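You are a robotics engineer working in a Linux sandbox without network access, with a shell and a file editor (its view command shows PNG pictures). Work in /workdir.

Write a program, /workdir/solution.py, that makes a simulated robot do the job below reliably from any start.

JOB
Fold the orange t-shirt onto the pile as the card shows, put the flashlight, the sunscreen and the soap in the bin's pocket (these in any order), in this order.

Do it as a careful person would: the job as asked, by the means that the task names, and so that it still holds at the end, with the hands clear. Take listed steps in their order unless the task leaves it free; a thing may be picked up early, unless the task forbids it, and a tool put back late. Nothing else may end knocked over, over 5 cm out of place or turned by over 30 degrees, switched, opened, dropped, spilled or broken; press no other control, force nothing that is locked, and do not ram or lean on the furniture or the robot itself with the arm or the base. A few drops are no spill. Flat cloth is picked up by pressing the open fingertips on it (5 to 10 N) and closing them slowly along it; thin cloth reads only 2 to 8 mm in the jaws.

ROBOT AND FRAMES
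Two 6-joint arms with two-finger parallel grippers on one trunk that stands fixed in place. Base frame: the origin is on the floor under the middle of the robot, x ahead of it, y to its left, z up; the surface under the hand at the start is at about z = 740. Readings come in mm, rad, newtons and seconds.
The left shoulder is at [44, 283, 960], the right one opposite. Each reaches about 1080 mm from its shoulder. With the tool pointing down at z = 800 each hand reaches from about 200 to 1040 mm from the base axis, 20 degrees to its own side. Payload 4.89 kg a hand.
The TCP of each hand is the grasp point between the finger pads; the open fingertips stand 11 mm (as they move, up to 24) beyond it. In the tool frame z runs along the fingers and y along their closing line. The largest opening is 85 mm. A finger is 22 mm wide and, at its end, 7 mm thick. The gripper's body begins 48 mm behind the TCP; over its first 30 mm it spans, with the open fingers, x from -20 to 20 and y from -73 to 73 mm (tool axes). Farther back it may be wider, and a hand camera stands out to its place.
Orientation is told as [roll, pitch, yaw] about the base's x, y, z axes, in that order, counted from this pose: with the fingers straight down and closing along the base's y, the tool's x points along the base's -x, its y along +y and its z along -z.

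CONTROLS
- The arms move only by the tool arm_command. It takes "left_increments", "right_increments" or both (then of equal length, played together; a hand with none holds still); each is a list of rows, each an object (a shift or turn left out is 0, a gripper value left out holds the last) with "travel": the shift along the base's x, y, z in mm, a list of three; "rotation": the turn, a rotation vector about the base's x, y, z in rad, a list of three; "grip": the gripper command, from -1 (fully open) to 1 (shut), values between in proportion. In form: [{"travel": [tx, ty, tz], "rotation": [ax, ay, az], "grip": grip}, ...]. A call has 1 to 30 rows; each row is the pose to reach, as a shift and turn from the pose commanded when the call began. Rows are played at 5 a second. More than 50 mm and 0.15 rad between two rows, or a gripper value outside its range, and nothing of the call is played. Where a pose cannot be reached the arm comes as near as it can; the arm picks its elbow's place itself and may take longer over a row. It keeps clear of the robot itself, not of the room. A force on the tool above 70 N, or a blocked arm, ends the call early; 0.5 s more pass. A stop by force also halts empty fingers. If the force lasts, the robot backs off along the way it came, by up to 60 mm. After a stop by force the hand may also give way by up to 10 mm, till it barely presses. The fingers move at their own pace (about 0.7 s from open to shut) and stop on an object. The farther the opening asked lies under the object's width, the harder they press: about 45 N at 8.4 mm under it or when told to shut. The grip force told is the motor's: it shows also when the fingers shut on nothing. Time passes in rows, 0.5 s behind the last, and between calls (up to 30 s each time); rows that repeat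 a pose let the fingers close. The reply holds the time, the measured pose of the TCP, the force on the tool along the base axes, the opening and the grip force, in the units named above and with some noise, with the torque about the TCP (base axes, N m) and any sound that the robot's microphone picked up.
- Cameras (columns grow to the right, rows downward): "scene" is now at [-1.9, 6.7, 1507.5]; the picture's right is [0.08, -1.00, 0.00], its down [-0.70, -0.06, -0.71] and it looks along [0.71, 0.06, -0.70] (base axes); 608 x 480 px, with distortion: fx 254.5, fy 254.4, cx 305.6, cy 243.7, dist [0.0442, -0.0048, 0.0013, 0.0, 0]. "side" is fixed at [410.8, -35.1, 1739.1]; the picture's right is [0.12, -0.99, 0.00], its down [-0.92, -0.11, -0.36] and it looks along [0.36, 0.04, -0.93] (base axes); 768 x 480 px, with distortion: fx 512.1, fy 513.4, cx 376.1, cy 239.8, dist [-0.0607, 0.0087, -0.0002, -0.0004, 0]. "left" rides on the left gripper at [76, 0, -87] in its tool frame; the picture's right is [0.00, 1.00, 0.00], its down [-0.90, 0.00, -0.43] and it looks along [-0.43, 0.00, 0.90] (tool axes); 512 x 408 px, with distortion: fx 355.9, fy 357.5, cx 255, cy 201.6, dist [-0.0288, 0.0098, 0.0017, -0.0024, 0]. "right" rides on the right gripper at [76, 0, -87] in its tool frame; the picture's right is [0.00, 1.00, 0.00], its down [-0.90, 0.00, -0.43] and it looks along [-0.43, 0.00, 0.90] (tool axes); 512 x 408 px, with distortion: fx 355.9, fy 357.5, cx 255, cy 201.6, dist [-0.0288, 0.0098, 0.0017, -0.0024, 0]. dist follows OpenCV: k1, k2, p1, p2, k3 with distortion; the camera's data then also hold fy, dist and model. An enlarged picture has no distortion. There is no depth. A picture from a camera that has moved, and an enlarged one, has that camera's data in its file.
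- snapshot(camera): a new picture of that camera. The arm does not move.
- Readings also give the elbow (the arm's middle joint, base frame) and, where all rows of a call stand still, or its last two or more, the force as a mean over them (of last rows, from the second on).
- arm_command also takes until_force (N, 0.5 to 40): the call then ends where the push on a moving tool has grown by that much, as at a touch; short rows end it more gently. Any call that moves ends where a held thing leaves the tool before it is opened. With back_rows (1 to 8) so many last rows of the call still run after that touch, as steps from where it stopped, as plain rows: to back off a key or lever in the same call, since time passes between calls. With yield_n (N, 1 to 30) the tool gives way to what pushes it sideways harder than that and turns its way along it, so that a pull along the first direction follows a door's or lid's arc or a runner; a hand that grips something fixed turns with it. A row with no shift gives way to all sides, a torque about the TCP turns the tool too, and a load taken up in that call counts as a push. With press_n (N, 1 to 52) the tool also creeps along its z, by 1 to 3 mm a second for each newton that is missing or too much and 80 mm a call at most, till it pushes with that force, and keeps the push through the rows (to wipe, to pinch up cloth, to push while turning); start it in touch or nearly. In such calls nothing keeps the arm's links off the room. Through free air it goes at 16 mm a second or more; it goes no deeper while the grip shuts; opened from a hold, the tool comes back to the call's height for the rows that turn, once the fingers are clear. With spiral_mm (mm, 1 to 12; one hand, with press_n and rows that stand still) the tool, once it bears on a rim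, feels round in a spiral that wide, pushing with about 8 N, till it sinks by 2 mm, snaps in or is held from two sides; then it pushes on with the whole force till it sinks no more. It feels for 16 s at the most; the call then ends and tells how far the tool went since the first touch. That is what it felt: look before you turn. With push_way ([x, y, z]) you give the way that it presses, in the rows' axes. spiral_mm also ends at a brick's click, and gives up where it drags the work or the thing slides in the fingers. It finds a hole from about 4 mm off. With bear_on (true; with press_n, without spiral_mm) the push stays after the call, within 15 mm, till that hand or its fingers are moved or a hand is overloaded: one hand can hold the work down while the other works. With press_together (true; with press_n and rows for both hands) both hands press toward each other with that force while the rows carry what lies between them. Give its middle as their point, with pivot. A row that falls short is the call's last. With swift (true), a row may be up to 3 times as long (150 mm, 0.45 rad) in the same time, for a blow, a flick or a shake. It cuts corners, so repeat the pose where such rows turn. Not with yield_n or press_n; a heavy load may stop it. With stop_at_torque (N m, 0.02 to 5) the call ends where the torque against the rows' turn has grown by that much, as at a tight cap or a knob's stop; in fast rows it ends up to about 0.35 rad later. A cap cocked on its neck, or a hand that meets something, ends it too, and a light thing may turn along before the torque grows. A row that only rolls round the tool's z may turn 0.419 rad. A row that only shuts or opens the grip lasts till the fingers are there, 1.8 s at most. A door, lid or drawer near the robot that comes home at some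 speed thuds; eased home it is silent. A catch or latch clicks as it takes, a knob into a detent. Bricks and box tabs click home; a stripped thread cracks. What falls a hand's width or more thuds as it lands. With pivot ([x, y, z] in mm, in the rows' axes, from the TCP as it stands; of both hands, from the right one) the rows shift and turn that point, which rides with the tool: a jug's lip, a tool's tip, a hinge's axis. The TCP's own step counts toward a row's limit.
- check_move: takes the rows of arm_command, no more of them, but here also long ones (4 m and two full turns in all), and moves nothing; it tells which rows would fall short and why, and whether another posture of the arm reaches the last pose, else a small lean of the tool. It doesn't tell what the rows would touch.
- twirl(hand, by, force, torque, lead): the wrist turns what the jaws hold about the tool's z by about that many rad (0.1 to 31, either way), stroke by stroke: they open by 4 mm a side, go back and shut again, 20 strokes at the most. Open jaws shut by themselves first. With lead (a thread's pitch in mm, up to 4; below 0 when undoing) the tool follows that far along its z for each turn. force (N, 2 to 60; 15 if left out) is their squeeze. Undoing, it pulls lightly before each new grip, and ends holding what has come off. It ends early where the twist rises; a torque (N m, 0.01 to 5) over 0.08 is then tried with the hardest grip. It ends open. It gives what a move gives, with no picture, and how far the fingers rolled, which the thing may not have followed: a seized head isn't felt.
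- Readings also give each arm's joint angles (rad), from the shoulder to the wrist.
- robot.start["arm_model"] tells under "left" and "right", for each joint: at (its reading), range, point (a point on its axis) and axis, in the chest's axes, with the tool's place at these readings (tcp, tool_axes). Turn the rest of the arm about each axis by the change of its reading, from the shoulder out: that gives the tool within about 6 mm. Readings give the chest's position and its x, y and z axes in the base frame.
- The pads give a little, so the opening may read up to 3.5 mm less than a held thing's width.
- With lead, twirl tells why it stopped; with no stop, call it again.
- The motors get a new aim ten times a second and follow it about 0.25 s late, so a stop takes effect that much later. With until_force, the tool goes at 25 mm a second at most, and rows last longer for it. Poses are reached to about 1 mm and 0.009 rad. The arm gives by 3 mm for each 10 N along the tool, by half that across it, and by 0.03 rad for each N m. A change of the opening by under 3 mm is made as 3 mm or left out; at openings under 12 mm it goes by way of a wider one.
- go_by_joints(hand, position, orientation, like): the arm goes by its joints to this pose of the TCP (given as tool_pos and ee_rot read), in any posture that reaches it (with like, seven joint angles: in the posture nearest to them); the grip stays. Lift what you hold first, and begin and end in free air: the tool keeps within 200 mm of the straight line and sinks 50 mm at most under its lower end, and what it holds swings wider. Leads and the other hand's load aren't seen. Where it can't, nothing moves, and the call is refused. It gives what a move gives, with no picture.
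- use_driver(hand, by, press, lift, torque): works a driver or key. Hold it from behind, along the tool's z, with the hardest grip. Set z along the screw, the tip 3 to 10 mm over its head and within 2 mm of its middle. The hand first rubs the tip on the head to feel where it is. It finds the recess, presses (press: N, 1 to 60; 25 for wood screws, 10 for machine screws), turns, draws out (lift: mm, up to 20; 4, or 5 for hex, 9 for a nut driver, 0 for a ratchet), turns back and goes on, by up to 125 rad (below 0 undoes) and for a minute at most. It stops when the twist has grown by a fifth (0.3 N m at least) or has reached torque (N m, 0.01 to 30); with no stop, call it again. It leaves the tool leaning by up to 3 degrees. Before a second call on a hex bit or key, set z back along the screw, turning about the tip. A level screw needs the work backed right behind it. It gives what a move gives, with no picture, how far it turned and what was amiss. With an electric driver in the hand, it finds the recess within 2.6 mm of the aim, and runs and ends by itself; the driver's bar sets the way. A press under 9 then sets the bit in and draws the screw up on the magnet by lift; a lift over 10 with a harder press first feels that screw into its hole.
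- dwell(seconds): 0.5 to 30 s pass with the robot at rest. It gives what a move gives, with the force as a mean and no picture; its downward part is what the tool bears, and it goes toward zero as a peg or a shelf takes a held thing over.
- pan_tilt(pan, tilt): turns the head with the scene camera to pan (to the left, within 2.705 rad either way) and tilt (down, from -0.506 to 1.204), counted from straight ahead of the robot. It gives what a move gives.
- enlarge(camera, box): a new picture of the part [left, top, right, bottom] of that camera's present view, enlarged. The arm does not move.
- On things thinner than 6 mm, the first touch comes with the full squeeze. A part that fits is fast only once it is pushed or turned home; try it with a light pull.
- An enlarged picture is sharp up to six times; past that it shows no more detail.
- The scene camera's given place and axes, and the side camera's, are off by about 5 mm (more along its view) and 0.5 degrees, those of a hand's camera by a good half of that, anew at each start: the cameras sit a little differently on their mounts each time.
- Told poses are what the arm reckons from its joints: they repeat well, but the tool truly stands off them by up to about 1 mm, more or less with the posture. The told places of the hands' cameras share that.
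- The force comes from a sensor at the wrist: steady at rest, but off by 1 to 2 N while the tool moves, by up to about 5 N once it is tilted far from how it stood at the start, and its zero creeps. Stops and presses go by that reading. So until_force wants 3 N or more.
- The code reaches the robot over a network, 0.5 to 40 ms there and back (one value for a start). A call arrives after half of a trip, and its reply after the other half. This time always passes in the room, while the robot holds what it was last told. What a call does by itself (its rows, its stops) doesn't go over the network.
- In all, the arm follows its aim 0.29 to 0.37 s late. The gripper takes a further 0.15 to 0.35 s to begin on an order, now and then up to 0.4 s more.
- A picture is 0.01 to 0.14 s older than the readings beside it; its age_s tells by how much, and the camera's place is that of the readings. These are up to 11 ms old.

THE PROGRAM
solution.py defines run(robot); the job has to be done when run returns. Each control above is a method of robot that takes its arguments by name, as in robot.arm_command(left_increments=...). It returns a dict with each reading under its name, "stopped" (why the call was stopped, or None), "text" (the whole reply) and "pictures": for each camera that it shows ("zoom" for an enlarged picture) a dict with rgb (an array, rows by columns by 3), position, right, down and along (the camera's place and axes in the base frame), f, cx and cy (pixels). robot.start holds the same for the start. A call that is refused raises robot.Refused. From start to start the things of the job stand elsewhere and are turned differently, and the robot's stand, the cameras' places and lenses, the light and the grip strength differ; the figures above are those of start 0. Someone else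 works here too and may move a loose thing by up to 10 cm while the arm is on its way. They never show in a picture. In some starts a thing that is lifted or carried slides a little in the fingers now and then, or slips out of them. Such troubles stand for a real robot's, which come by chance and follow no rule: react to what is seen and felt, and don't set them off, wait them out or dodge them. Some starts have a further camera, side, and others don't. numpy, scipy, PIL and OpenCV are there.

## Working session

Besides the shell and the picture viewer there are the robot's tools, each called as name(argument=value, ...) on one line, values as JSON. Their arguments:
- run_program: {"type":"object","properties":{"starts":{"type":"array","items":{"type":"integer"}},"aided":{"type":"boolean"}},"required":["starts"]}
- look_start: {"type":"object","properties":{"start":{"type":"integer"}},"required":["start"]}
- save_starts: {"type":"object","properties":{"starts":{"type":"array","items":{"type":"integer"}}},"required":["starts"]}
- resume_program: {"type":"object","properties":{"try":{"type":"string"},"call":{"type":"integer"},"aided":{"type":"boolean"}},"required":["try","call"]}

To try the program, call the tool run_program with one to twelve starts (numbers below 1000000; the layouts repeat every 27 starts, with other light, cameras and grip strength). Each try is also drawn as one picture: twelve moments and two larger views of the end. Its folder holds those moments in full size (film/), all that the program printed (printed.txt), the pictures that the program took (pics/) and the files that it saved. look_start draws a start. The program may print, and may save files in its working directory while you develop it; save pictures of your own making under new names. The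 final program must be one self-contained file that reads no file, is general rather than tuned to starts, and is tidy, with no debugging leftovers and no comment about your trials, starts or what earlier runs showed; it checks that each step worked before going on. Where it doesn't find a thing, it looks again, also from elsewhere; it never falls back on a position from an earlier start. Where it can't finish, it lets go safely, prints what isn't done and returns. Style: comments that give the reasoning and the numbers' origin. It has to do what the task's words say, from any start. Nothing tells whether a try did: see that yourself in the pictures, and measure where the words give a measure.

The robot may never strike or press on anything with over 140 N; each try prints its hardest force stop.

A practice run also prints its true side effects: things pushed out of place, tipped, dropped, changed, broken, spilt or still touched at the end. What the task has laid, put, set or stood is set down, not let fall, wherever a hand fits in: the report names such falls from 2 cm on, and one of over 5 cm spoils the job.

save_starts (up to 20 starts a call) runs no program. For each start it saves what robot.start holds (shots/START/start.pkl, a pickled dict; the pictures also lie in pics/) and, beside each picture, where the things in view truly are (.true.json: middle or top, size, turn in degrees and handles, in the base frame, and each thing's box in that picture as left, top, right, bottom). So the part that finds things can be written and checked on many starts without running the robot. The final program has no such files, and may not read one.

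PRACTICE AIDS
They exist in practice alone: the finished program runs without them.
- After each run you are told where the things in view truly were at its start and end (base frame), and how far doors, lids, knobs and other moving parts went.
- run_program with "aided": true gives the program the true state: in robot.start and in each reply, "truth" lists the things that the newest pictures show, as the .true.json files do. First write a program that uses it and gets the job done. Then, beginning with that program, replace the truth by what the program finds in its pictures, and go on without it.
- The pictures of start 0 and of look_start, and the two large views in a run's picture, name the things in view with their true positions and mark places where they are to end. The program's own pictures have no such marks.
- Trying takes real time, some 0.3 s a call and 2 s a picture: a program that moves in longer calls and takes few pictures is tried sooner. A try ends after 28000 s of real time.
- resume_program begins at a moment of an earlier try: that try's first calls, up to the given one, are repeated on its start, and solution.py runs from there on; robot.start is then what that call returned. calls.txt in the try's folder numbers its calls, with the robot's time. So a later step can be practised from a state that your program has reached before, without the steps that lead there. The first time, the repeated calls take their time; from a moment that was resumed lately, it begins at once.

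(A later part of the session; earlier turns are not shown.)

```bash
cd /workdir; cat dev/p1_base.py
```

```text
import itertools

import numpy as np
import cv2
from scipy import ndimage, optimize
from scipy.spatial.transform import Rotation

HANDS = ("left", "right")
OTHER = {"left": "right", "right": "left"}
SIDE = {"left": 1.0, "right": -1.0}


class Trouble(Exception):
    """A step did not work out; the caller may try it anew."""


def vec(*v):
    return np.array(v, float)


def unit(v):
    v = np.asarray(v, float)
    return v / max(np.linalg.norm(v), 1e-9)


def heading(a):
    return vec(np.cos(a), np.sin(a))


def angle(v):
    return float(np.arctan2(v[1], v[0]))


def perp(v):
    return vec(-v[1], v[0])


def wrap(a, period=2 * np.pi):
    return (a + period / 2) % period - period / 2


def dist(a, b):
    return float(np.linalg.norm(np.asarray(a, float) - b))


def turn2(a):
    return np.array([[np.cos(a), -np.sin(a)], [np.sin(a), np.cos(a)]])


def turn3(a):
    return Rotation.from_rotvec([0, 0, a]).as_matrix()


# ----------------------------------------------------------------------------------------------
# Arms. All places are in the table's frame: x from its front edge inward, y to the left, z up
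# from its top.
# ----------------------------------------------------------------------------------------------

TOOL_DOWN = np.diag([-1.0, 1.0, -1.0])
TIP = 24.0                        # the shut fingertips stand this far beyond the TCP
FAST, BRISK = 600.0, 400.0        # mm/s for an empty hand, and for one that carries the shirt
CAMERA = vec(76, 0, -87)          # the hand camera, in the tool's frame


def tip_length(opening):
    """The fingertips swing on 57 mm links: 24 mm beyond the TCP when shut, 11 mm when open."""
    return TIP - 57.0 + np.sqrt(57.0 ** 2 - (opening / 2 - 6.0) ** 2)


class Pose:
    """Where the shut fingertips are, the yaw of the hand, and its lean: a level vector towards
    where the fingers point, as long as their angle from the vertical. At yaw 0 the jaws close
    along y and the camera is on the -x side."""

    def __init__(self, at, yaw=0.0, lean=(0.0, 0.0)):
        self.at, self.yaw, self.lean = np.array(at, float), float(yaw), np.array(lean, float)

    @property
    def axes(self):
        return Rotation.from_rotvec([self.lean[1], -self.lean[0], 0]).as_matrix() @ turn3(self.yaw) @ TOOL_DOWN

    @property
    def tcp(self):
        return self.at - TIP * self.axes[:, 2]

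    def moved(self, dx=0.0, dy=0.0, dz=0.0):
        return Pose(self.at + (dx, dy, dz), self.yaw, self.lean)

    def to(self, xy=None, z=None):
        return Pose([*(self.at[:2] if xy is None else xy[:2]), self.at[2] if z is None else z], self.yaw, self.lean)

    def towards(self, other, s):
        return Pose(self.at + s * (other.at - self.at), self.yaw + s * (other.yaw - self.yaw),
                    self.lean + s * (other.lean - self.lean))

    @staticmethod
    def of(tcp, axes, near_yaw):
        z = axes[:, 2]
        lean = unit(z[:2]) * np.arccos(np.clip(-z[2], -1, 1))
        upright = Rotation.from_rotvec([-lean[1], lean[0], 0]).as_matrix() @ axes @ TOOL_DOWN
        return Pose(tcp + TIP * z, near_yaw + wrap(angle(upright[:, 0]) - near_yaw), lean)


class Arms:
    """Moves the hands along lists of poses and knows what they can reach."""

    # From robot.start["arm_model"]: upper arm plus forearm 817 mm, the wrist 134 mm to the inner
    # side and 100 mm on, the TCP 242 mm from the wrist, the wrist's first joint within 4.76 rad
    # and its last within 3.05 rad. The limits here keep a margin.
    UPPER, FOREARM, OFFSET, WRIST, TOOL = 425.0, 392.0, 134.0, 100.0, 242.0
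    STRETCH, BEND, ROLL = 803.0, 4.68, 2.9
    TRUNK = 200.0         # a low forearm has to end this far ahead of the arm's foot to clear the trunk

    def __init__(self, robot):
        self.robot = robot
        self.reply = robot.start
        self.origin, self.yaw = vec(0, 0, 740), 0.0
        self.wall = np.inf
        self.aim = {}
        self.set_frame(self.origin, 0.0)

    def set_frame(self, origin, yaw):
        self.origin, self.yaw, self.turn = np.array(origin, float), yaw, turn3(yaw)
        chest = np.array(self.robot.start["chest position"])
        self.foot = {h: self.from_base(chest + self.robot.start["arm_model"][h]["point"][0]) for h in HANDS}
        self.ahead = self.turn.T @ vec(1, 0, 0)
        for hand in HANDS:
            self.aim[hand] = self.measured(hand)

    def from_base(self, p):
        return self.turn.T @ (np.asarray(p, float) - self.origin)

    def to_base(self, p):
        return self.turn @ np.asarray(p, float) + self.origin

    def measured(self, hand):
        axes = self.turn.T @ Rotation.from_euler("xyz", self.reply[hand + "_ee_rot"]).as_matrix() @ TOOL_DOWN
        tcp = self.from_base(self.reply[hand + "_tool_pos"])
        return Pose.of(tcp, axes, self.arm_plane(hand, tcp - self.TOOL * axes[:, 2]))

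    def force(self, hand):
        return self.turn.T @ np.array(self.reply[hand + "_force"])

    def opening(self, hand):
        return self.reply[hand + "_grip_width"]

    def arm_plane(self, hand, wrist):
        """The heading of the upright plane in which the arm bends."""
        x, y = np.moveaxis(wrist[..., :2] - self.foot[hand][:2], -1, 0)
        return np.arctan2(y, x) + SIDE[hand] * np.arcsin(np.minimum(1.0, self.OFFSET / np.hypot(x, y)))

    def reaches(self, hand, at, yaw, lean):
        """Whether the arm reaches these poses, with its forearm clear of the trunk and of the wall
        on the left. The arguments may be arrays of poses."""
        lean = np.asarray(lean, float)
        tilt = np.linalg.norm(lean, axis=-1, keepdims=True)
        along = np.concatenate([lean * np.sinc(tilt / np.pi), -np.cos(tilt)], -1)
        wrist = at - (self.TOOL + TIP) * along
        plane = self.arm_plane(hand, wrist)
        across = np.stack([-np.sin(plane), np.cos(plane), 0 * plane], -1)
        link = np.cross(along, across)
        square = np.linalg.norm(link, axis=-1)      # near 0 the wrist's first and last axes line up
        link = link / square[..., None]
        end = wrist - self.WRIST * link + SIDE[hand] * self.OFFSET * across
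        arm = end - self.foot[hand]
        span = np.linalg.norm(arm, axis=-1)
        out = np.stack([np.cos(plane), np.sin(plane), 0 * plane], -1)
        forearm = np.arctan2((arm * out).sum(-1), arm[..., 2]) + np.arccos(np.clip(
            (self.FOREARM ** 2 + span ** 2 - self.UPPER ** 2) / (2 * self.FOREARM * span), -1, 1))
        bend = forearm + np.arctan2((along * out).sum(-1), -along[..., 2])
        # The link, set upright again with the hand, points where the last joint reads 0.
        zero = link[..., :2] + link[..., 2:] * along[..., :2] / (1 - along[..., 2:])
        roll = yaw - plane - wrap(np.arctan2(zero[..., 1], zero[..., 0]) - plane)
        housing = 85.0                              # radius of the wrist's housings, with 20 mm to spare
        return ((span > 230) & (span < self.STRETCH) & (np.abs(roll) < self.ROLL) & (square > 0.45) & (bend < self.BEND)
                & ((arm @ self.ahead > self.TRUNK) | (arm[..., 2] > 60))
                & (np.maximum(end[..., 1], wrist[..., 1]) + housing < self.wall))

    def balls(self, hand, pose):
        """The arm as a chain of balls: their middles and radii, with the room that the robot's own
        check leaves between its arms."""
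        along, foot = pose.axes[:, 2], self.foot[hand]
        wrist = pose.tcp - self.TOOL * along
        across = vec(*perp(heading(self.arm_plane(hand, wrist))), 0)
        inner = -SIDE[hand] * self.OFFSET * across
        bend = wrist - self.WRIST * unit(np.cross(along, across))
        end = bend - inner
        span = dist(end, foot)
        part = (self.UPPER ** 2 - self.FOREARM ** 2 + span ** 2) / (2 * span)
        elbow = foot + part * unit(end - foot) + np.sqrt(max(self.UPPER ** 2 - part ** 2, 0)) * np.cross(unit(end - foot), across)
        links = ((foot + inner, elbow + inner, 85), (elbow + inner, elbow, 85), (elbow, end, 68), (end, bend, 62),
                 (bend, wrist, 62), (wrist, pose.tcp - 60 * along, 60), (pose.tcp - 60 * along, pose.at, 30),
                 (pose.tcp - 87 * along, pose.tcp + pose.axes @ CAMERA, 40))
        return (np.concatenate([np.linspace(a, b, 9) for a, b, _ in links]), np.repeat([r for _, _, r in links], 9))

    def room(self, hand, pose, other=None):
        """The gap between this arm and the other one, which stands where it is unless told."""
        (a, ra), (b, rb) = self.balls(hand, pose), self.balls(OTHER[hand], other or self.aim[OTHER[hand]])
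        return (np.linalg.norm(a[:, None] - b, axis=-1) - ra[:, None] - rb).min()

    def leaning(self, hand, at, yaw, most=1.2, least=0.0):
        """The pose at this place that leans least, or None if there is none."""
        at = np.asarray(at, float)
        out = angle(at - self.foot[hand]) + vec(0, 0.4, -0.4, 0.8, -0.8, 1.2, -1.2)
        leans = (np.arange(least, most + 0.01, 0.04)[:, None, None] * heading(out).T).reshape(-1, 2)
        good = self.reaches(hand, at, yaw, leans)
        return Pose(at, yaw, leans[np.argmax(good)]) if good.any() else None

    def nearest(self, hand, at, yaw, most=1.2, least=0.0):
        """As leaning, but a place out of reach is drawn in towards the arm."""
        at = np.array(at, float)
        for _ in range(40):
            pose = self.leaning(hand, at, yaw, most, least)
            if pose:
                return pose
            at[:2] += 12 * unit(self.foot[hand][:2] - at[:2])
        raise Trouble("the %s arm cannot reach %s" % (hand, at.round()))

    def poses(self, places, yaws, leans, level=False):
        """Poses at these places and yaws, for one hand or both, that the arms reach without meeting,
        leaning as nearly as they can as asked; None if there are none. With level, a hand adds
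        lean only about the line between its fingertips."""
        grid = np.arange(-1.4, 1.41, 0.1)
        free = np.stack(np.meshgrid(grid, grid), -1).reshape(-1, 2)
        options = []
        for hand, place in places.items():
            tried = leans[hand] + (np.arange(-0.85, 0.86, 0.05)[:, None] * heading(yaws[hand]) if level else free)
            tried = tried[(np.linalg.norm(tried, axis=1) < (0.9 if level else 1.45))
                          & self.reaches(hand, place, yaws[hand], tried)]
            cost = np.sum((tried - leans[hand]) ** 2, axis=1)
            options.append([(cost[k], Pose(place, yaws[hand], tried[k])) for k in np.argsort(cost)[:40]])
        for choice in sorted(itertools.product(*options), key=lambda choice: sum(cost for cost, _ in choice))[:400]:
            poses = {hand: pose for hand, (_, pose) in zip(places, choice)}
            # Hands that come down on the table need room on the way there too.
            if len(poses) == 1 or all(self.room("left", poses["left"].moved(dz=a), poses["right"].moved(dz=b)) > 8
                                      for a, b in ((0, 0), (70, 0), (0, 70))[:3 if level else 1]):
                return poses
        return None

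    def call(self, name, **args):
        reply = getattr(self.robot, name)(**args)
        if "left_tool_pos" in reply:
            self.reply = reply
        return reply

    def play(self, rows, **options):
        """rows: hand -> list of (pose, opening or None), one for each fifth of a second."""
        for first in range(0, len(next(iter(rows.values()))), 30):
            args = {}
            for hand, steps in rows.items():
                start, out = self.aim[hand], []
                for pose, opening in steps[first:first + 30]:
                    row = {"travel": (self.turn @ (pose.tcp - start.tcp)).tolist(),
                           "rotation": (self.turn @ Rotation.from_matrix(pose.axes @ start.axes.T).as_rotvec()).tolist()}
                    if opening is not None:
                        row["grip"] = float(np.clip(1 - opening / 42.5, -1, 1))
                    out.append(row)
                args[hand + "_increments"] = out
            stopped = self.call("arm_command", **args, **options)["stopped"]
            # Rows count from the commanded pose, which is not told: carry it along, and take the
            # reading instead after a stop, a shortfall, or for a hand at rest and free.
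            for hand in HANDS:
                now = self.measured(hand)
                if hand in rows:
                    self.aim[hand] = rows[hand][first:first + 30][-1][0]
                    if stopped or dist(now.at, self.aim[hand].at) > 25:
                        self.aim[hand] = now
                elif np.linalg.norm(self.force(hand)) < 2:
                    self.aim[hand] = now
            if stopped:
                return stopped
        return None

    def rows(self, paths, speed):
        """The rows for these paths, and whether they have to be swift."""
        last = {h: self.aim[h] for h in paths}
        rows = {h: [] for h in paths}
        swift = False
        for k in range(max(len(p) for p in paths.values())):
            goal, count = {}, 1
            for hand, path in paths.items():
                point = path[min(k, len(path) - 1)]
                pose, opening, pace = (*point, speed)[:3] if isinstance(point, tuple) else (point, None, speed)
                goal[hand] = pose, opening
                spin = np.hypot(pose.yaw - last[hand].yaw, dist(pose.lean, last[hand].lean))
                # A plain row may go 50 mm and 0.15 rad, a swift one three times that.
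                count = max(count, int(np.ceil((dist(pose.at, last[hand].at) + 12 * spin) / (pace / 5))),
                            int(np.ceil(spin / (0.13 if pace <= 225 else min(0.4, pace / 1500)))))
                swift = swift or pace > 225
            for hand, (pose, opening) in goal.items():
                rows[hand] += [(last[hand].towards(pose, (i + 1) / count), opening) for i in range(count)]
                last[hand] = pose
        return rows, swift

    def move(self, paths, speed=225.0, **options):
        """paths: hand -> waypoints, each a pose or (pose, opening[, speed]); the waypoints of two
        hands are passed together. Speeds are in mm/s. Returns why it was stopped, if it was."""
        rows, swift = self.rows(paths, speed)
        return self.play(rows, **options, **({"swift": True} if swift else {}))

    def travel(self, paths):
        """Moves empty hands fast: together, or one after the other where the arms would meet."""
        def gap(stages):
            now, least = dict(self.aim), 0.0
            for stage in stages:
                for row in zip(*self.rows(stage, FAST)[0].values()):
                    now.update((hand, pose) for hand, (pose, _) in zip(stage, row))
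                    least = min(least, self.room("left", now["left"], now["right"]))
            return least

        plans = [[paths]] + [[{h: paths[h]} for h in order if h in paths] for order in (HANDS, HANDS[::-1])]
        for stage in max(plans, key=gap):
            stopped = self.move(stage, FAST)
            if stopped:
                raise Trouble("a move was stopped: %s" % stopped)

    def go(self, hand, *path, **options):
        return self.move({hand: path}, **options)

    def picture(self, camera, box=None):
        if box is None:
            shot = self.call("snapshot", camera=camera)["pictures"][camera]
        else:
            shot = self.call("enlarge", camera=camera, box=[int(v) for v in box])["pictures"]["zoom"]
        return View(shot, self)


class View:
    """A picture and its camera, in the table's frame."""

    def __init__(self, shot, arms):
        self.rgb = np.ascontiguousarray(shot["rgb"])
        self.position = arms.from_base(shot["position"])
        self.axes = np.array([arms.turn.T @ np.asarray(shot[k], float) for k in ("right", "down", "along")])
        self.lens = np.array([[shot["f"], 0, shot["cx"]], [0, shot.get("fy") or shot["f"], shot["cy"]], [0, 0, 1]])
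        self.dist = np.zeros(5) if shot.get("dist") is None else np.asarray(shot["dist"], float)

    def project(self, points):
        x, y, z = np.moveaxis((np.asarray(points, float) - self.position) @ self.axes.T, -1, 0)
        x, y = x / np.maximum(z, 1), y / np.maximum(z, 1)
        k1, k2, p1, p2, k3 = self.dist
        r2 = np.minimum(x * x + y * y, 3.0)
        gain = 1 + r2 * (k1 + r2 * (k2 + r2 * k3))
        x, y = x * gain + 2 * p1 * x * y + p2 * (r2 + 2 * x * x), y * gain + p1 * (r2 + 2 * y * y) + 2 * p2 * x * y
        return np.stack([x, y], -1) * self.lens[[0, 1], [0, 1]] + self.lens[:2, 2]

    def rays(self, pixels):
        flat = cv2.undistortPoints(np.asarray(pixels, float).reshape(-1, 1, 2), self.lens, self.dist)[:, 0]
        return np.column_stack([flat, np.ones(len(flat))]) @ self.axes

    def on_plane(self, pixels, z):
        rays = self.rays(pixels)
        return (self.position + rays * ((z - self.position[2]) / np.minimum(rays[:, 2:], -1e-3)))[:, :2]


class Plan:
    """A view redrawn as seen from straight above, for things at height z. Rows run along x and
    columns along y."""

    def __init__(self, view, low, high, z=0.0, step=2.0):
        self.low, self.step = np.array(low, float), step
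        x, y = np.meshgrid(np.arange(low[0], high[0], step), np.arange(low[1], high[1], step), indexing="ij")
        self.xy = np.stack([x, y], -1)
        self.pixels = view.project(np.stack([x, y, np.full_like(x, z)], -1)).astype(np.float32)
        self.rgb = self.sample(view.rgb)
        self.seen = self.sample(np.full(view.rgb.shape[:2], 255, np.uint8)) == 255

    def sample(self, image):
        return cv2.remap(image, self.pixels[..., 0], self.pixels[..., 1], cv2.INTER_LINEAR)

    def at(self, image, points, order=1):
        index = (np.asarray(points, float) - self.low) / self.step
        return ndimage.map_coordinates(image.astype(np.float32), np.moveaxis(index, -1, 0), order=order, mode="nearest")

    def outline(self, mask):
        """The outline of the mask's largest part, anticlockwise seen from above."""
        found = cv2.findContours(mask.astype(np.uint8), cv2.RETR_EXTERNAL, cv2.CHAIN_APPROX_NONE)[0]
        points = max(found, key=cv2.contourArea)[:, 0, ::-1] * self.step + self.low
        return points if cv2.contourArea(points.astype(np.float32), True) > 0 else points[::-1]
```

```bash
cd /workdir; cat dev/p2_vision.py
```

```text
# ----------------------------------------------------------------------------------------------
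# Seeing
# ----------------------------------------------------------------------------------------------

TABLE_TINT = vec(0.08, -0.19)     # log(red / green) and log(blue / green) of the table top
TABLE_WIDTH = 1235.0              # its left edge stands at a wall
BIN = vec(400.0, 265.0)           # length and width at the rim
PILE = vec(229.0, 189.0)          # length and width of the folded shirts in it
RIM, PILE_TOP = 36.0, 46.0


class Tints:
    """Colours as log ratios to green. They hardly change with shade, and the camera's cast is
    taken out by way of the table, which then reads 0, 0."""

    def __init__(self, rgb, blur=0.8):
        light = np.log(cv2.GaussianBlur(rgb.astype(np.float32), (0, 0), blur) + 4)
        self.light = light[..., 1]
        red, blue = light[..., 0] - self.light, light[..., 2] - self.light
        top = (np.hypot(red - TABLE_TINT[0], blue - TABLE_TINT[1]) < 0.12) & (self.light > 4.4)
        cast = (np.median(red[top]), np.median(blue[top])) if top.sum() > 200 else TABLE_TINT
        self.red, self.blue = red - cast[0], blue - cast[1]
        self.table_light = np.median(self.light[top]) if top.sum() > 200 else 5.1

    # Thresholds lie about half way between the table and the thing: the shirt reads (0.48, -0.36),
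    # the pile (-0.35, -0.19) and the bin (-0.53, 0.50).
    @property
    def orange(self):
        return (self.red > 0.24) & (self.blue < 0.02) & (self.red - self.blue > 0.36)

    @property
    def green(self):
        return (self.red < -0.18) & (self.blue < 0.1)

    @property
    def bin_blue(self):
        return (self.red < -0.25) & (self.blue > 0.25)


def opened(mask, size=3):
    return cv2.morphologyEx(mask.astype(np.uint8), cv2.MORPH_OPEN, np.ones((size, size), np.uint8)) > 0


def closed(mask, size):
    disc = cv2.getStructuringElement(cv2.MORPH_ELLIPSE, (size, size))
    return cv2.morphologyEx(mask.astype(np.uint8), cv2.MORPH_CLOSE, disc) > 0


def largest(mask):
    labels, count = ndimage.label(mask)
    return labels == 1 + np.argmax(np.bincount(labels.ravel())[1:]) if count else mask


class Box:
    """A rectangle: its middle, the heading of its length, and its length and width."""

    def __init__(self, middle, yaw=0.0, size=(0, 0)):
        self.middle, self.yaw, self.size = np.array(middle, float), float(yaw), np.array(size, float)

    @staticmethod
    def around(points, near_yaw=0.0):
        middle, size, degrees = cv2.minAreaRect(np.asarray(points, np.float32))
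        yaw = near_yaw + wrap(np.radians(degrees) - near_yaw, np.pi / 2)
        return Box(middle, yaw, size if abs(np.cos(yaw - np.radians(degrees))) > 0.5 else size[::-1])

    def local(self, points):
        return (np.asarray(points, float)[..., :2] - self.middle) @ turn2(self.yaw)

    def place(self, points):
        return self.middle + np.asarray(points, float) @ turn2(self.yaw).T

    @property
    def corners(self):
        return self.place(np.array([[-1, -1], [1, -1], [1, 1], [-1, 1]]) * self.size / 2)

    def clearance(self, points):
        """How far the points lie outside; negative inside."""
        over = np.abs(self.local(points)) - self.size / 2
        return np.linalg.norm(np.maximum(over, 0), axis=-1) + np.minimum(over.max(-1), 0)


def find_pile(view, low, high):
    """The outline of the green pile, or None."""
    plan = Plan(view, low, high, PILE_TOP)
    mask = largest(opened(plan.sample(Tints(view.rgb).green.astype(np.float32)) > 0.5, 5))
    return plan.outline(mask) if mask.sum() * plan.step ** 2 > 15000 else None


def find_bin(view, pile_middle):
    """The rim of the bin that the pile lies in, or None unless it is seen whole."""
    plan = Plan(view, pile_middle - 330, pile_middle + 330, RIM)
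    tints = Tints(view.rgb)
    mask = largest(opened(plan.sample((tints.bin_blue | tints.green).astype(np.float32)) > 0.5))
    if not mask.any():
        return None
    box = Box.around(plan.outline(mask))
    return Box(box.middle, box.yaw, BIN) if np.all(np.abs(box.size - BIN) < 25) else None


def find_edge(view, point, yaws, gaps, span):
    """A table edge: the line with a heading out of yaws, a distance out of gaps short of the point,
    where the dark floor gives way to the bright top most clearly. span is the part of the line that
    is looked at. Returns the heading across the edge, the distance and the mean step in brightness."""
    fine = gaps[1] - gaps[0]
    plan = Plan(view, point - 300 * fine, point + 300 * fine, 0.0, fine)
    tints = Tints(view.rgb)
    light, seen = plan.sample(tints.light), ndimage.binary_erosion(plan.seen, iterations=3)
    top = plan.sample((np.hypot(tints.red, tints.blue) < 0.12).astype(np.float32))
    along = np.arange(span[0], span[1], 10.0)
    best = (0.0, 0.0, 0.0)
    for yaw in yaws:
        line = point - gaps[:, None, None] * heading(yaw) + along[:, None] * perp(heading(yaw))
        inner, outer = line + 2 * fine * heading(yaw), line - 2 * fine * heading(yaw)
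        step = np.clip(plan.at(light, inner) - plan.at(light, outer), 0, 1.5) * plan.at(top, inner)
        score = (step * plan.at(seen, outer, 0)).mean(1)
        if score.max() > best[2]:
            best = (yaw, gaps[np.argmax(score)], score.max())
    return best


# The shirt lying flat, measured in a picture of it: along from the middle of its hem, and across.
# The sleeves, which reach 245 mm from its middle, are left out because they lie as they fall.
LENGTH, NECK, HALF_BODY, ARMPIT = 441.0, 428.0, 152.0, 257.0
HEM_LINE = [(0, 0), (0, HALF_BODY), (ARMPIT - 30, HALF_BODY)]
TOP_LINE = [(NECK, 0), (LENGTH, 49), (410, 100)]
SEAMS = np.concatenate([np.linspace(a, b, int(dist(a, b) / 12) + 2) * (1, side) for line in (HEM_LINE, TOP_LINE)
                        for a, b in zip(line, line[1:]) for side in (1, -1)])


class Cloth:
    """The orange shirt as one view shows it, taken to lie at height z."""

    def __init__(self, view, z=3.0):
        self.plan = Plan(view, (-160, -460), (600, 720), z)
        orange = largest(closed(opened(self.plan.sample(Tints(view.rgb).orange.astype(np.float32)) > 0.5), 5))
        self.mask = ndimage.binary_fill_holes(orange)
        self.area = self.mask.sum() * self.plan.step ** 2
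        if self.area < 4000:
            raise Trouble("the shirt is not in view")
        # The print on the chest leaves holes of some 3000 mm2 in the orange.
        self.print_shows = (self.mask & ~orange).sum() * self.plan.step ** 2 > 900
        self.points = self.plan.xy[self.mask]
        self.outline = self.plan.outline(self.mask)
        self.whole = bool(self.plan.seen[ndimage.binary_dilation(self.mask, iterations=2)].all())

    def tip(self, score, reach=35.0):
        """The point of the outline that scores best, and the direction from it into the cloth."""
        ring = np.roll(self.outline, -int(np.argmax(score)), 0)
        far = np.linalg.norm(ring - ring[0], axis=1) > reach
        ahead, behind = ring[np.argmax(far)] - ring[0], ring[::-1][np.argmax(far[::-1])] - ring[0]
        return ring[0], heading(angle(ahead) + (angle(behind) - angle(ahead)) % (2 * np.pi) / 2)

    def edge(self, frame, way, at, band=8.0):
        """How far the cloth reaches in a direction (one of the frame's axes, either way), at this
        place on the frame's other axis."""
        local = frame.local(self.outline)
        near = np.abs(local[:, int(way[0] != 0)] - at) < band
        return (local[near] @ way).max() if near.any() else -np.inf

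    def body(self, yaws, right=HALF_BODY, left=HALF_BODY):
        """Fits the flat shirt's outline, folded in to these half widths, starting from each of these
        headings. Returns its frame, from the hem's middle towards the collar, and how far each
        point of SEAMS lies inside."""
        seams = np.column_stack([SEAMS[:, 0], np.clip(SEAMS[:, 1], -right, left)])
        depth = self.plan.step * (ndimage.distance_transform_edt(self.mask) - ndimage.distance_transform_edt(~self.mask))

        def misfit(p):
            return self.plan.at(depth, Box(p[:2], p[2] / 200).place(seams))

        fits = [optimize.least_squares(misfit, [*(self.points.mean(0) - 230 * heading(yaw)), 200 * yaw], loss="cauchy",
                                       f_scale=8, jac=lambda p: np.column_stack(
                                           [(misfit(p + step) - misfit(p - step)) / 4 for step in 2 * np.eye(3)]))
                for yaw in yaws]
        best = min(fits, key=lambda fit: fit.cost).x
        return Box(best[:2], wrap(best[2] / 200)), misfit(best)
```

```bash
cd /workdir; cat dev/p3_work.py
```

```text
# ----------------------------------------------------------------------------------------------
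# The work place and the moves that handle cloth
# ----------------------------------------------------------------------------------------------


class Work:
    def __init__(self, robot):
        self.arms = Arms(robot)
        self.bin = self.pile = None
        self.bulk = {}        # for a hand that holds cloth: the way it leaves the fingers, counted from the yaw

    def survey(self):
        """Finds the table, the bin and the pile, and sets the table's frame."""
        arms = self.arms
        view = View(arms.robot.start["pictures"]["scene"], arms)
        pile = Box.around(find_pile(view, (-200, -1200), (1300, 1200))).middle
        yaw, gap, _ = find_edge(view, pile, angle(pile) + np.radians(np.arange(-40, 40, 1.0)),
                                np.arange(220, 450, 3.0), (-250, 450))
        _, right, _ = find_edge(view, pile, [yaw + np.pi / 2], np.arange(250, 600, 3.0), (-250, 250))
        # The head sees the lower edge of the table's front, which seems 22 mm nearer.
        gap -= 22
        arms.set_frame(arms.to_base([*(pile - gap * heading(yaw) + 160 * perp(heading(yaw))), 0]), yaw)
        arms.wall = TABLE_WIDTH - right - 160
        arms.move({h: [arms.aim[h].to(z=max(arms.aim[h].at[2], 330)), pose] for h, pose in
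                   (("left", self.view_pose("left", (170, 300))), ("right", self.view_pose("right", (250, -230), 520)))},
                  FAST)
        views = {h: arms.picture(h) for h in HANDS}
        pile = Box.around(find_pile(views["right"], (0, -450), (600, 150))).middle
        box = find_bin(views["right"], pile)
        yaw, gap, _ = find_edge(views["left"], vec(200, 250), np.radians(np.arange(-2, 2.1, 0.25)),
                                np.arange(160, 240, 1.5), (-250, 250))
        origin = vec(200, 250) - gap * heading(yaw)
        origin += perp(heading(yaw)) * np.max((box.corners - origin) @ perp(heading(yaw)))
        self.bin = Box((box.middle - origin) @ turn2(yaw), box.yaw - yaw, BIN)
        self.pile = Box(self.bin.place((53, 0)), self.bin.yaw, PILE)
        arms.wall -= origin[1]
        arms.set_frame(arms.to_base([*origin, 0]), arms.yaw + yaw)

    def view_pose(self, hand, target, height=620.0, yaw=0.0):
        """A pose from which the hand's camera has the target amid the part of its picture that the
        fingers leave free: that lies 0.34 rad ahead of the tool's axis."""
        for tilt in np.arange(0.06, 0.9, 0.06):
            for way in (0, 0.3, -0.3, 0.6, -0.6, 0.9, -0.9):
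                pose = Pose((0, 0, 0), yaw + way, tilt * heading(yaw + way))
                camera = vec(*(target - height * np.tan(tilt + 0.34) * heading(pose.yaw)), height)
                pose.at = camera - pose.axes @ (CAMERA - (0, 0, TIP))
                if self.arms.reaches(hand, pose.at, pose.yaw, pose.lean):
                    return pose
        raise Trouble("the %s camera cannot see %s" % (hand, target))

    def rise(self, hand, z=130.0):
        """The waypoint that takes a low hand straight up, clear of everything on the table."""
        now = self.arms.aim[hand]
        return self.arms.nearest(hand, now.to(z=max(z, now.at[2])).at, now.yaw, 1.45, np.linalg.norm(now.lean))

    def rest_pose(self, hand):
        """High up in front of its own shoulder, out of the other arm's way."""
        arms = self.arms
        return arms.nearest(hand, (*(arms.foot[hand] + 520 * arms.ahead)[:2], 400), angle(arms.ahead))

    def travel(self, paths):
        """Moves empty hands. One that has no path and holds nothing goes to rest meanwhile."""
        for hand in HANDS:
            if hand not in paths and hand not in self.bulk and dist(self.arms.aim[hand].at, self.rest_pose(hand).at) > 20:
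                paths[hand] = [self.rise(hand), self.rest_pose(hand)]
        self.arms.travel(paths)

    def look(self, target, height=620.0, hand="left", yaw=0.0):
        """A view of the target by this hand's camera, with its fingers open."""
        pose = self.view_pose(hand, vec(*target), height, yaw)
        self.travel({hand: [(self.rise(hand), 85.0), pose, pose]})
        return self.arms.picture(hand)

    def clear_of_bin(self, pose, opening):
        """Whether the fingers and the camera stay off the bin's rim."""
        fingers = [(x, s * (opening / 2 + wide), TIP - back) for x in (-12, 12) for s in (-1, 1)
                   for wide, back in ((8, 0), (22, 40))]
        camera = [(x, y, z) for x in (55, 105) for y in (-25, 25) for z in (-110, -65)]
        points = pose.tcp + np.array(fingers + camera) @ pose.axes.T
        return not np.any((self.bin.clearance(points) < 6) & (points[:, 2] < RIM + 14)) and points[8:, 2].min() > 12

    def pinch_pose(self, hand, place, yaw, opening, slack=0.6, height=0.0):
        """The pose that sets both fingertips on the table round this place, with a yaw near the one
        asked or its reverse, or None. The hand leans only about the line between its fingertips,
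        so that both touch."""
        arms = self.arms
        if place[0] < 6:
            return None
        turn, flip, tilt = (a.ravel() for a in np.meshgrid(
            np.linspace(-slack, slack, 13), np.arange(-2, 3) * np.pi, np.arange(-0.8, 0.81, 0.05)))
        yaws = yaw + turn + flip
        way = heading(yaws).T
        # A leaning finger touches with its rear corner, 11 mm from its middle.
        at = np.column_stack([place + way * np.clip(40 * tilt, -8, 8)[:, None], height + 11 * np.abs(np.sin(tilt))])
        lean = way * tilt[:, None]
        good = arms.reaches(hand, at, yaws, lean) & arms.reaches(hand, at + (0, 0, 70), yaws, lean)
        cost = 1.5 * np.abs(tilt) + np.abs(turn) + 0.1 * np.abs(yaws - angle(place - arms.foot[hand][:2]))
        for k in [k for k in np.argsort(cost) if good[k]][:150]:
            pose = Pose(at[k], yaws[k], lean[k])
            if self.clear_of_bin(pose, opening) and (OTHER[hand] not in self.bulk
                                                     or min(arms.room(hand, pose.moved(dz=dz)) for dz in (0, 70)) > 0):
                return pose
        return None

    def touch(self, hand, pose, deeper):
        """Goes down from over this pose till the fingers bear on something. Returns the pose that
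        presses a little deeper: the arm gives 0.3 mm for each newton."""
        if not self.arms.go(hand, pose.moved(dz=-10), until_force=4):
            raise Trouble("the fingers met nothing")
        return self.arms.aim[hand].moved(dz=-deeper)

    def pinch(self, poses, opening, inward, above=12.0, deeper=1.3):
        """Presses the open fingertips of each hand on the cloth, with about 6 N, and shuts them
        along it. inward is the way from there into the cloth."""
        arms = self.arms
        self.travel({h: [(self.rise(h, 70), opening), (pose.moved(dz=70), opening), (pose.moved(dz=above), opening, 200)]
                     for h, pose in poses.items()})
        pressed = {h: self.touch(h, pose, deeper) for h, pose in poses.items()}
        # The fingers grow longer as they shut, and the hand rises with them.
        arms.play({h: [(pose.moved(dz=0.8 * (TIP - tip_length(opening))), 0.0)] for h, pose in pressed.items()})
        for hand, pose in poses.items():
            self.bulk[hand] = angle(inward) - pose.yaw
        self.check_hold()

    def pinch_tip(self, hand, tip, inward, above=12.0):
        place = tip + 17 * inward
        pose = self.pinch_pose(hand, place, angle(inward), 40.0, 1.2, PILE_TOP * (self.pile.clearance(place) < -10))
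        if pose is None:
            raise Trouble("the %s hand cannot get at the shirt" % hand)
        self.pinch({hand: pose}, 40.0, inward, above)

    def check_hold(self):
        # Cloth reads 1.7 mm or more in the jaws, and empty jaws 0.
        for hand in self.bulk:
            if self.arms.opening(hand) < 0.8:
                raise Trouble("the %s hand has no hold of the shirt" % hand)

    def carry(self, waypoints, speed):
        """Moves the hands that hold the cloth. Each waypoint gives a pose for each of them."""
        stopped = self.arms.move({h: [point[h] for point in waypoints] for h in waypoints[0]}, speed)
        if stopped:
            raise Trouble("the move was stopped: %s" % stopped)
        self.check_hold()

    def let_go(self, hands, away=(0.0, 0.0)):
        """Opens just enough to free the cloth, and fully once the fingers have drawn off it."""
        arms = self.arms
        arms.move({h: [(arms.aim[h], 26.0), (arms.aim[h].moved(*away, 20), 26.0), (arms.aim[h].moved(*away, 45), 50.0)]
                   for h in hands})
        for hand in hands:
            self.bulk.pop(hand, None)

    def yaw_for(self, hand, way):
        """The yaw at which the held cloth leaves the fingers towards this heading."""
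        plane = angle(self.arms.aim[hand].at - self.arms.foot[hand])
        return plane + np.clip(wrap(way - self.bulk[hand] - plane), -2.5, 2.5)

    def press_path(self, hand, places, yaws, slack, height):
        """Poses that keep both open fingertips on the cloth along these places, with these yaws or
        their reverse, give or take slack; None if the hand does not reach them."""
        turn, flip, tilt = (a.ravel() for a in np.meshgrid(
            np.linspace(-slack, slack, 11), np.arange(-3, 4) * np.pi, np.arange(-0.8, 0.81, 0.1)))
        yaws = yaws + (turn + flip)[:, None]
        lean = tilt[:, None, None] * np.moveaxis(heading(yaws), 0, -1)
        z = height + 11 * np.abs(np.sin(tilt)) - (TIP - tip_length(85.0)) * np.cos(tilt)
        at = np.concatenate([np.broadcast_to(places, lean.shape), np.broadcast_to(z[:, None, None], (*yaws.shape, 1))], -1)
        good = (self.arms.reaches(hand, at, yaws, lean) & self.arms.reaches(hand, at + (0, 0, 55), yaws, lean)).all(1)
        cost = np.abs(tilt) + 0.2 * np.abs(turn) + 0.05 * np.abs(yaws.mean(1) + 0.5 * SIDE[hand])
        k = np.argmin(np.where(good, cost, np.inf))
        return [Pose(*pose) for pose in zip(at[k], yaws[k], lean[k])] if good[k] else None

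    def slide(self, frames, spots=((0, 0),), slack=np.pi / 2, height=0.0):
        """Slides the cloth from the first of these frames through the others. The open fingertips
        press on it at one or two spots of the frame, side by side across it give or take slack. Cloth
        holds on the pads and on itself better than on what it lies on, so it follows as one piece."""
        arms = self.arms
        steps = [Box(a.middle + s * (b.middle - a.middle), a.yaw + s * (b.yaw - a.yaw))
                 for a, b in zip(frames, frames[1:]) for s in np.linspace(0, 1, 5)]
        yaws = np.array([step.yaw for step in steps])
        both = [dict(zip(("right", "left"), spots))] if len(spots) == 2 else []
        for choice in both + [{hand: np.mean(spots, 0)} for hand in HANDS]:
            paths = {h: self.press_path(h, [step.place(spot) for step in steps], yaws, slack, height)
                     for h, spot in choice.items()}
            if all(paths.values()):
                self.travel({h: [(self.rise(h), 85.0), path[0].moved(dz=65), (path[0].moved(dz=22), 85.0, 200)]
                             for h, path in paths.items()})
                for hand, path in paths.items():
                    dz = self.touch(hand, path[0], 2.2).at[2] - path[0].at[2]
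                    paths[hand] = [pose.moved(dz=dz) for pose in (*path, path[-1], path[-1].moved(dz=40))]
                arms.move(paths, 130)
                return
        raise Trouble("the hands cannot slide the shirt there")
```

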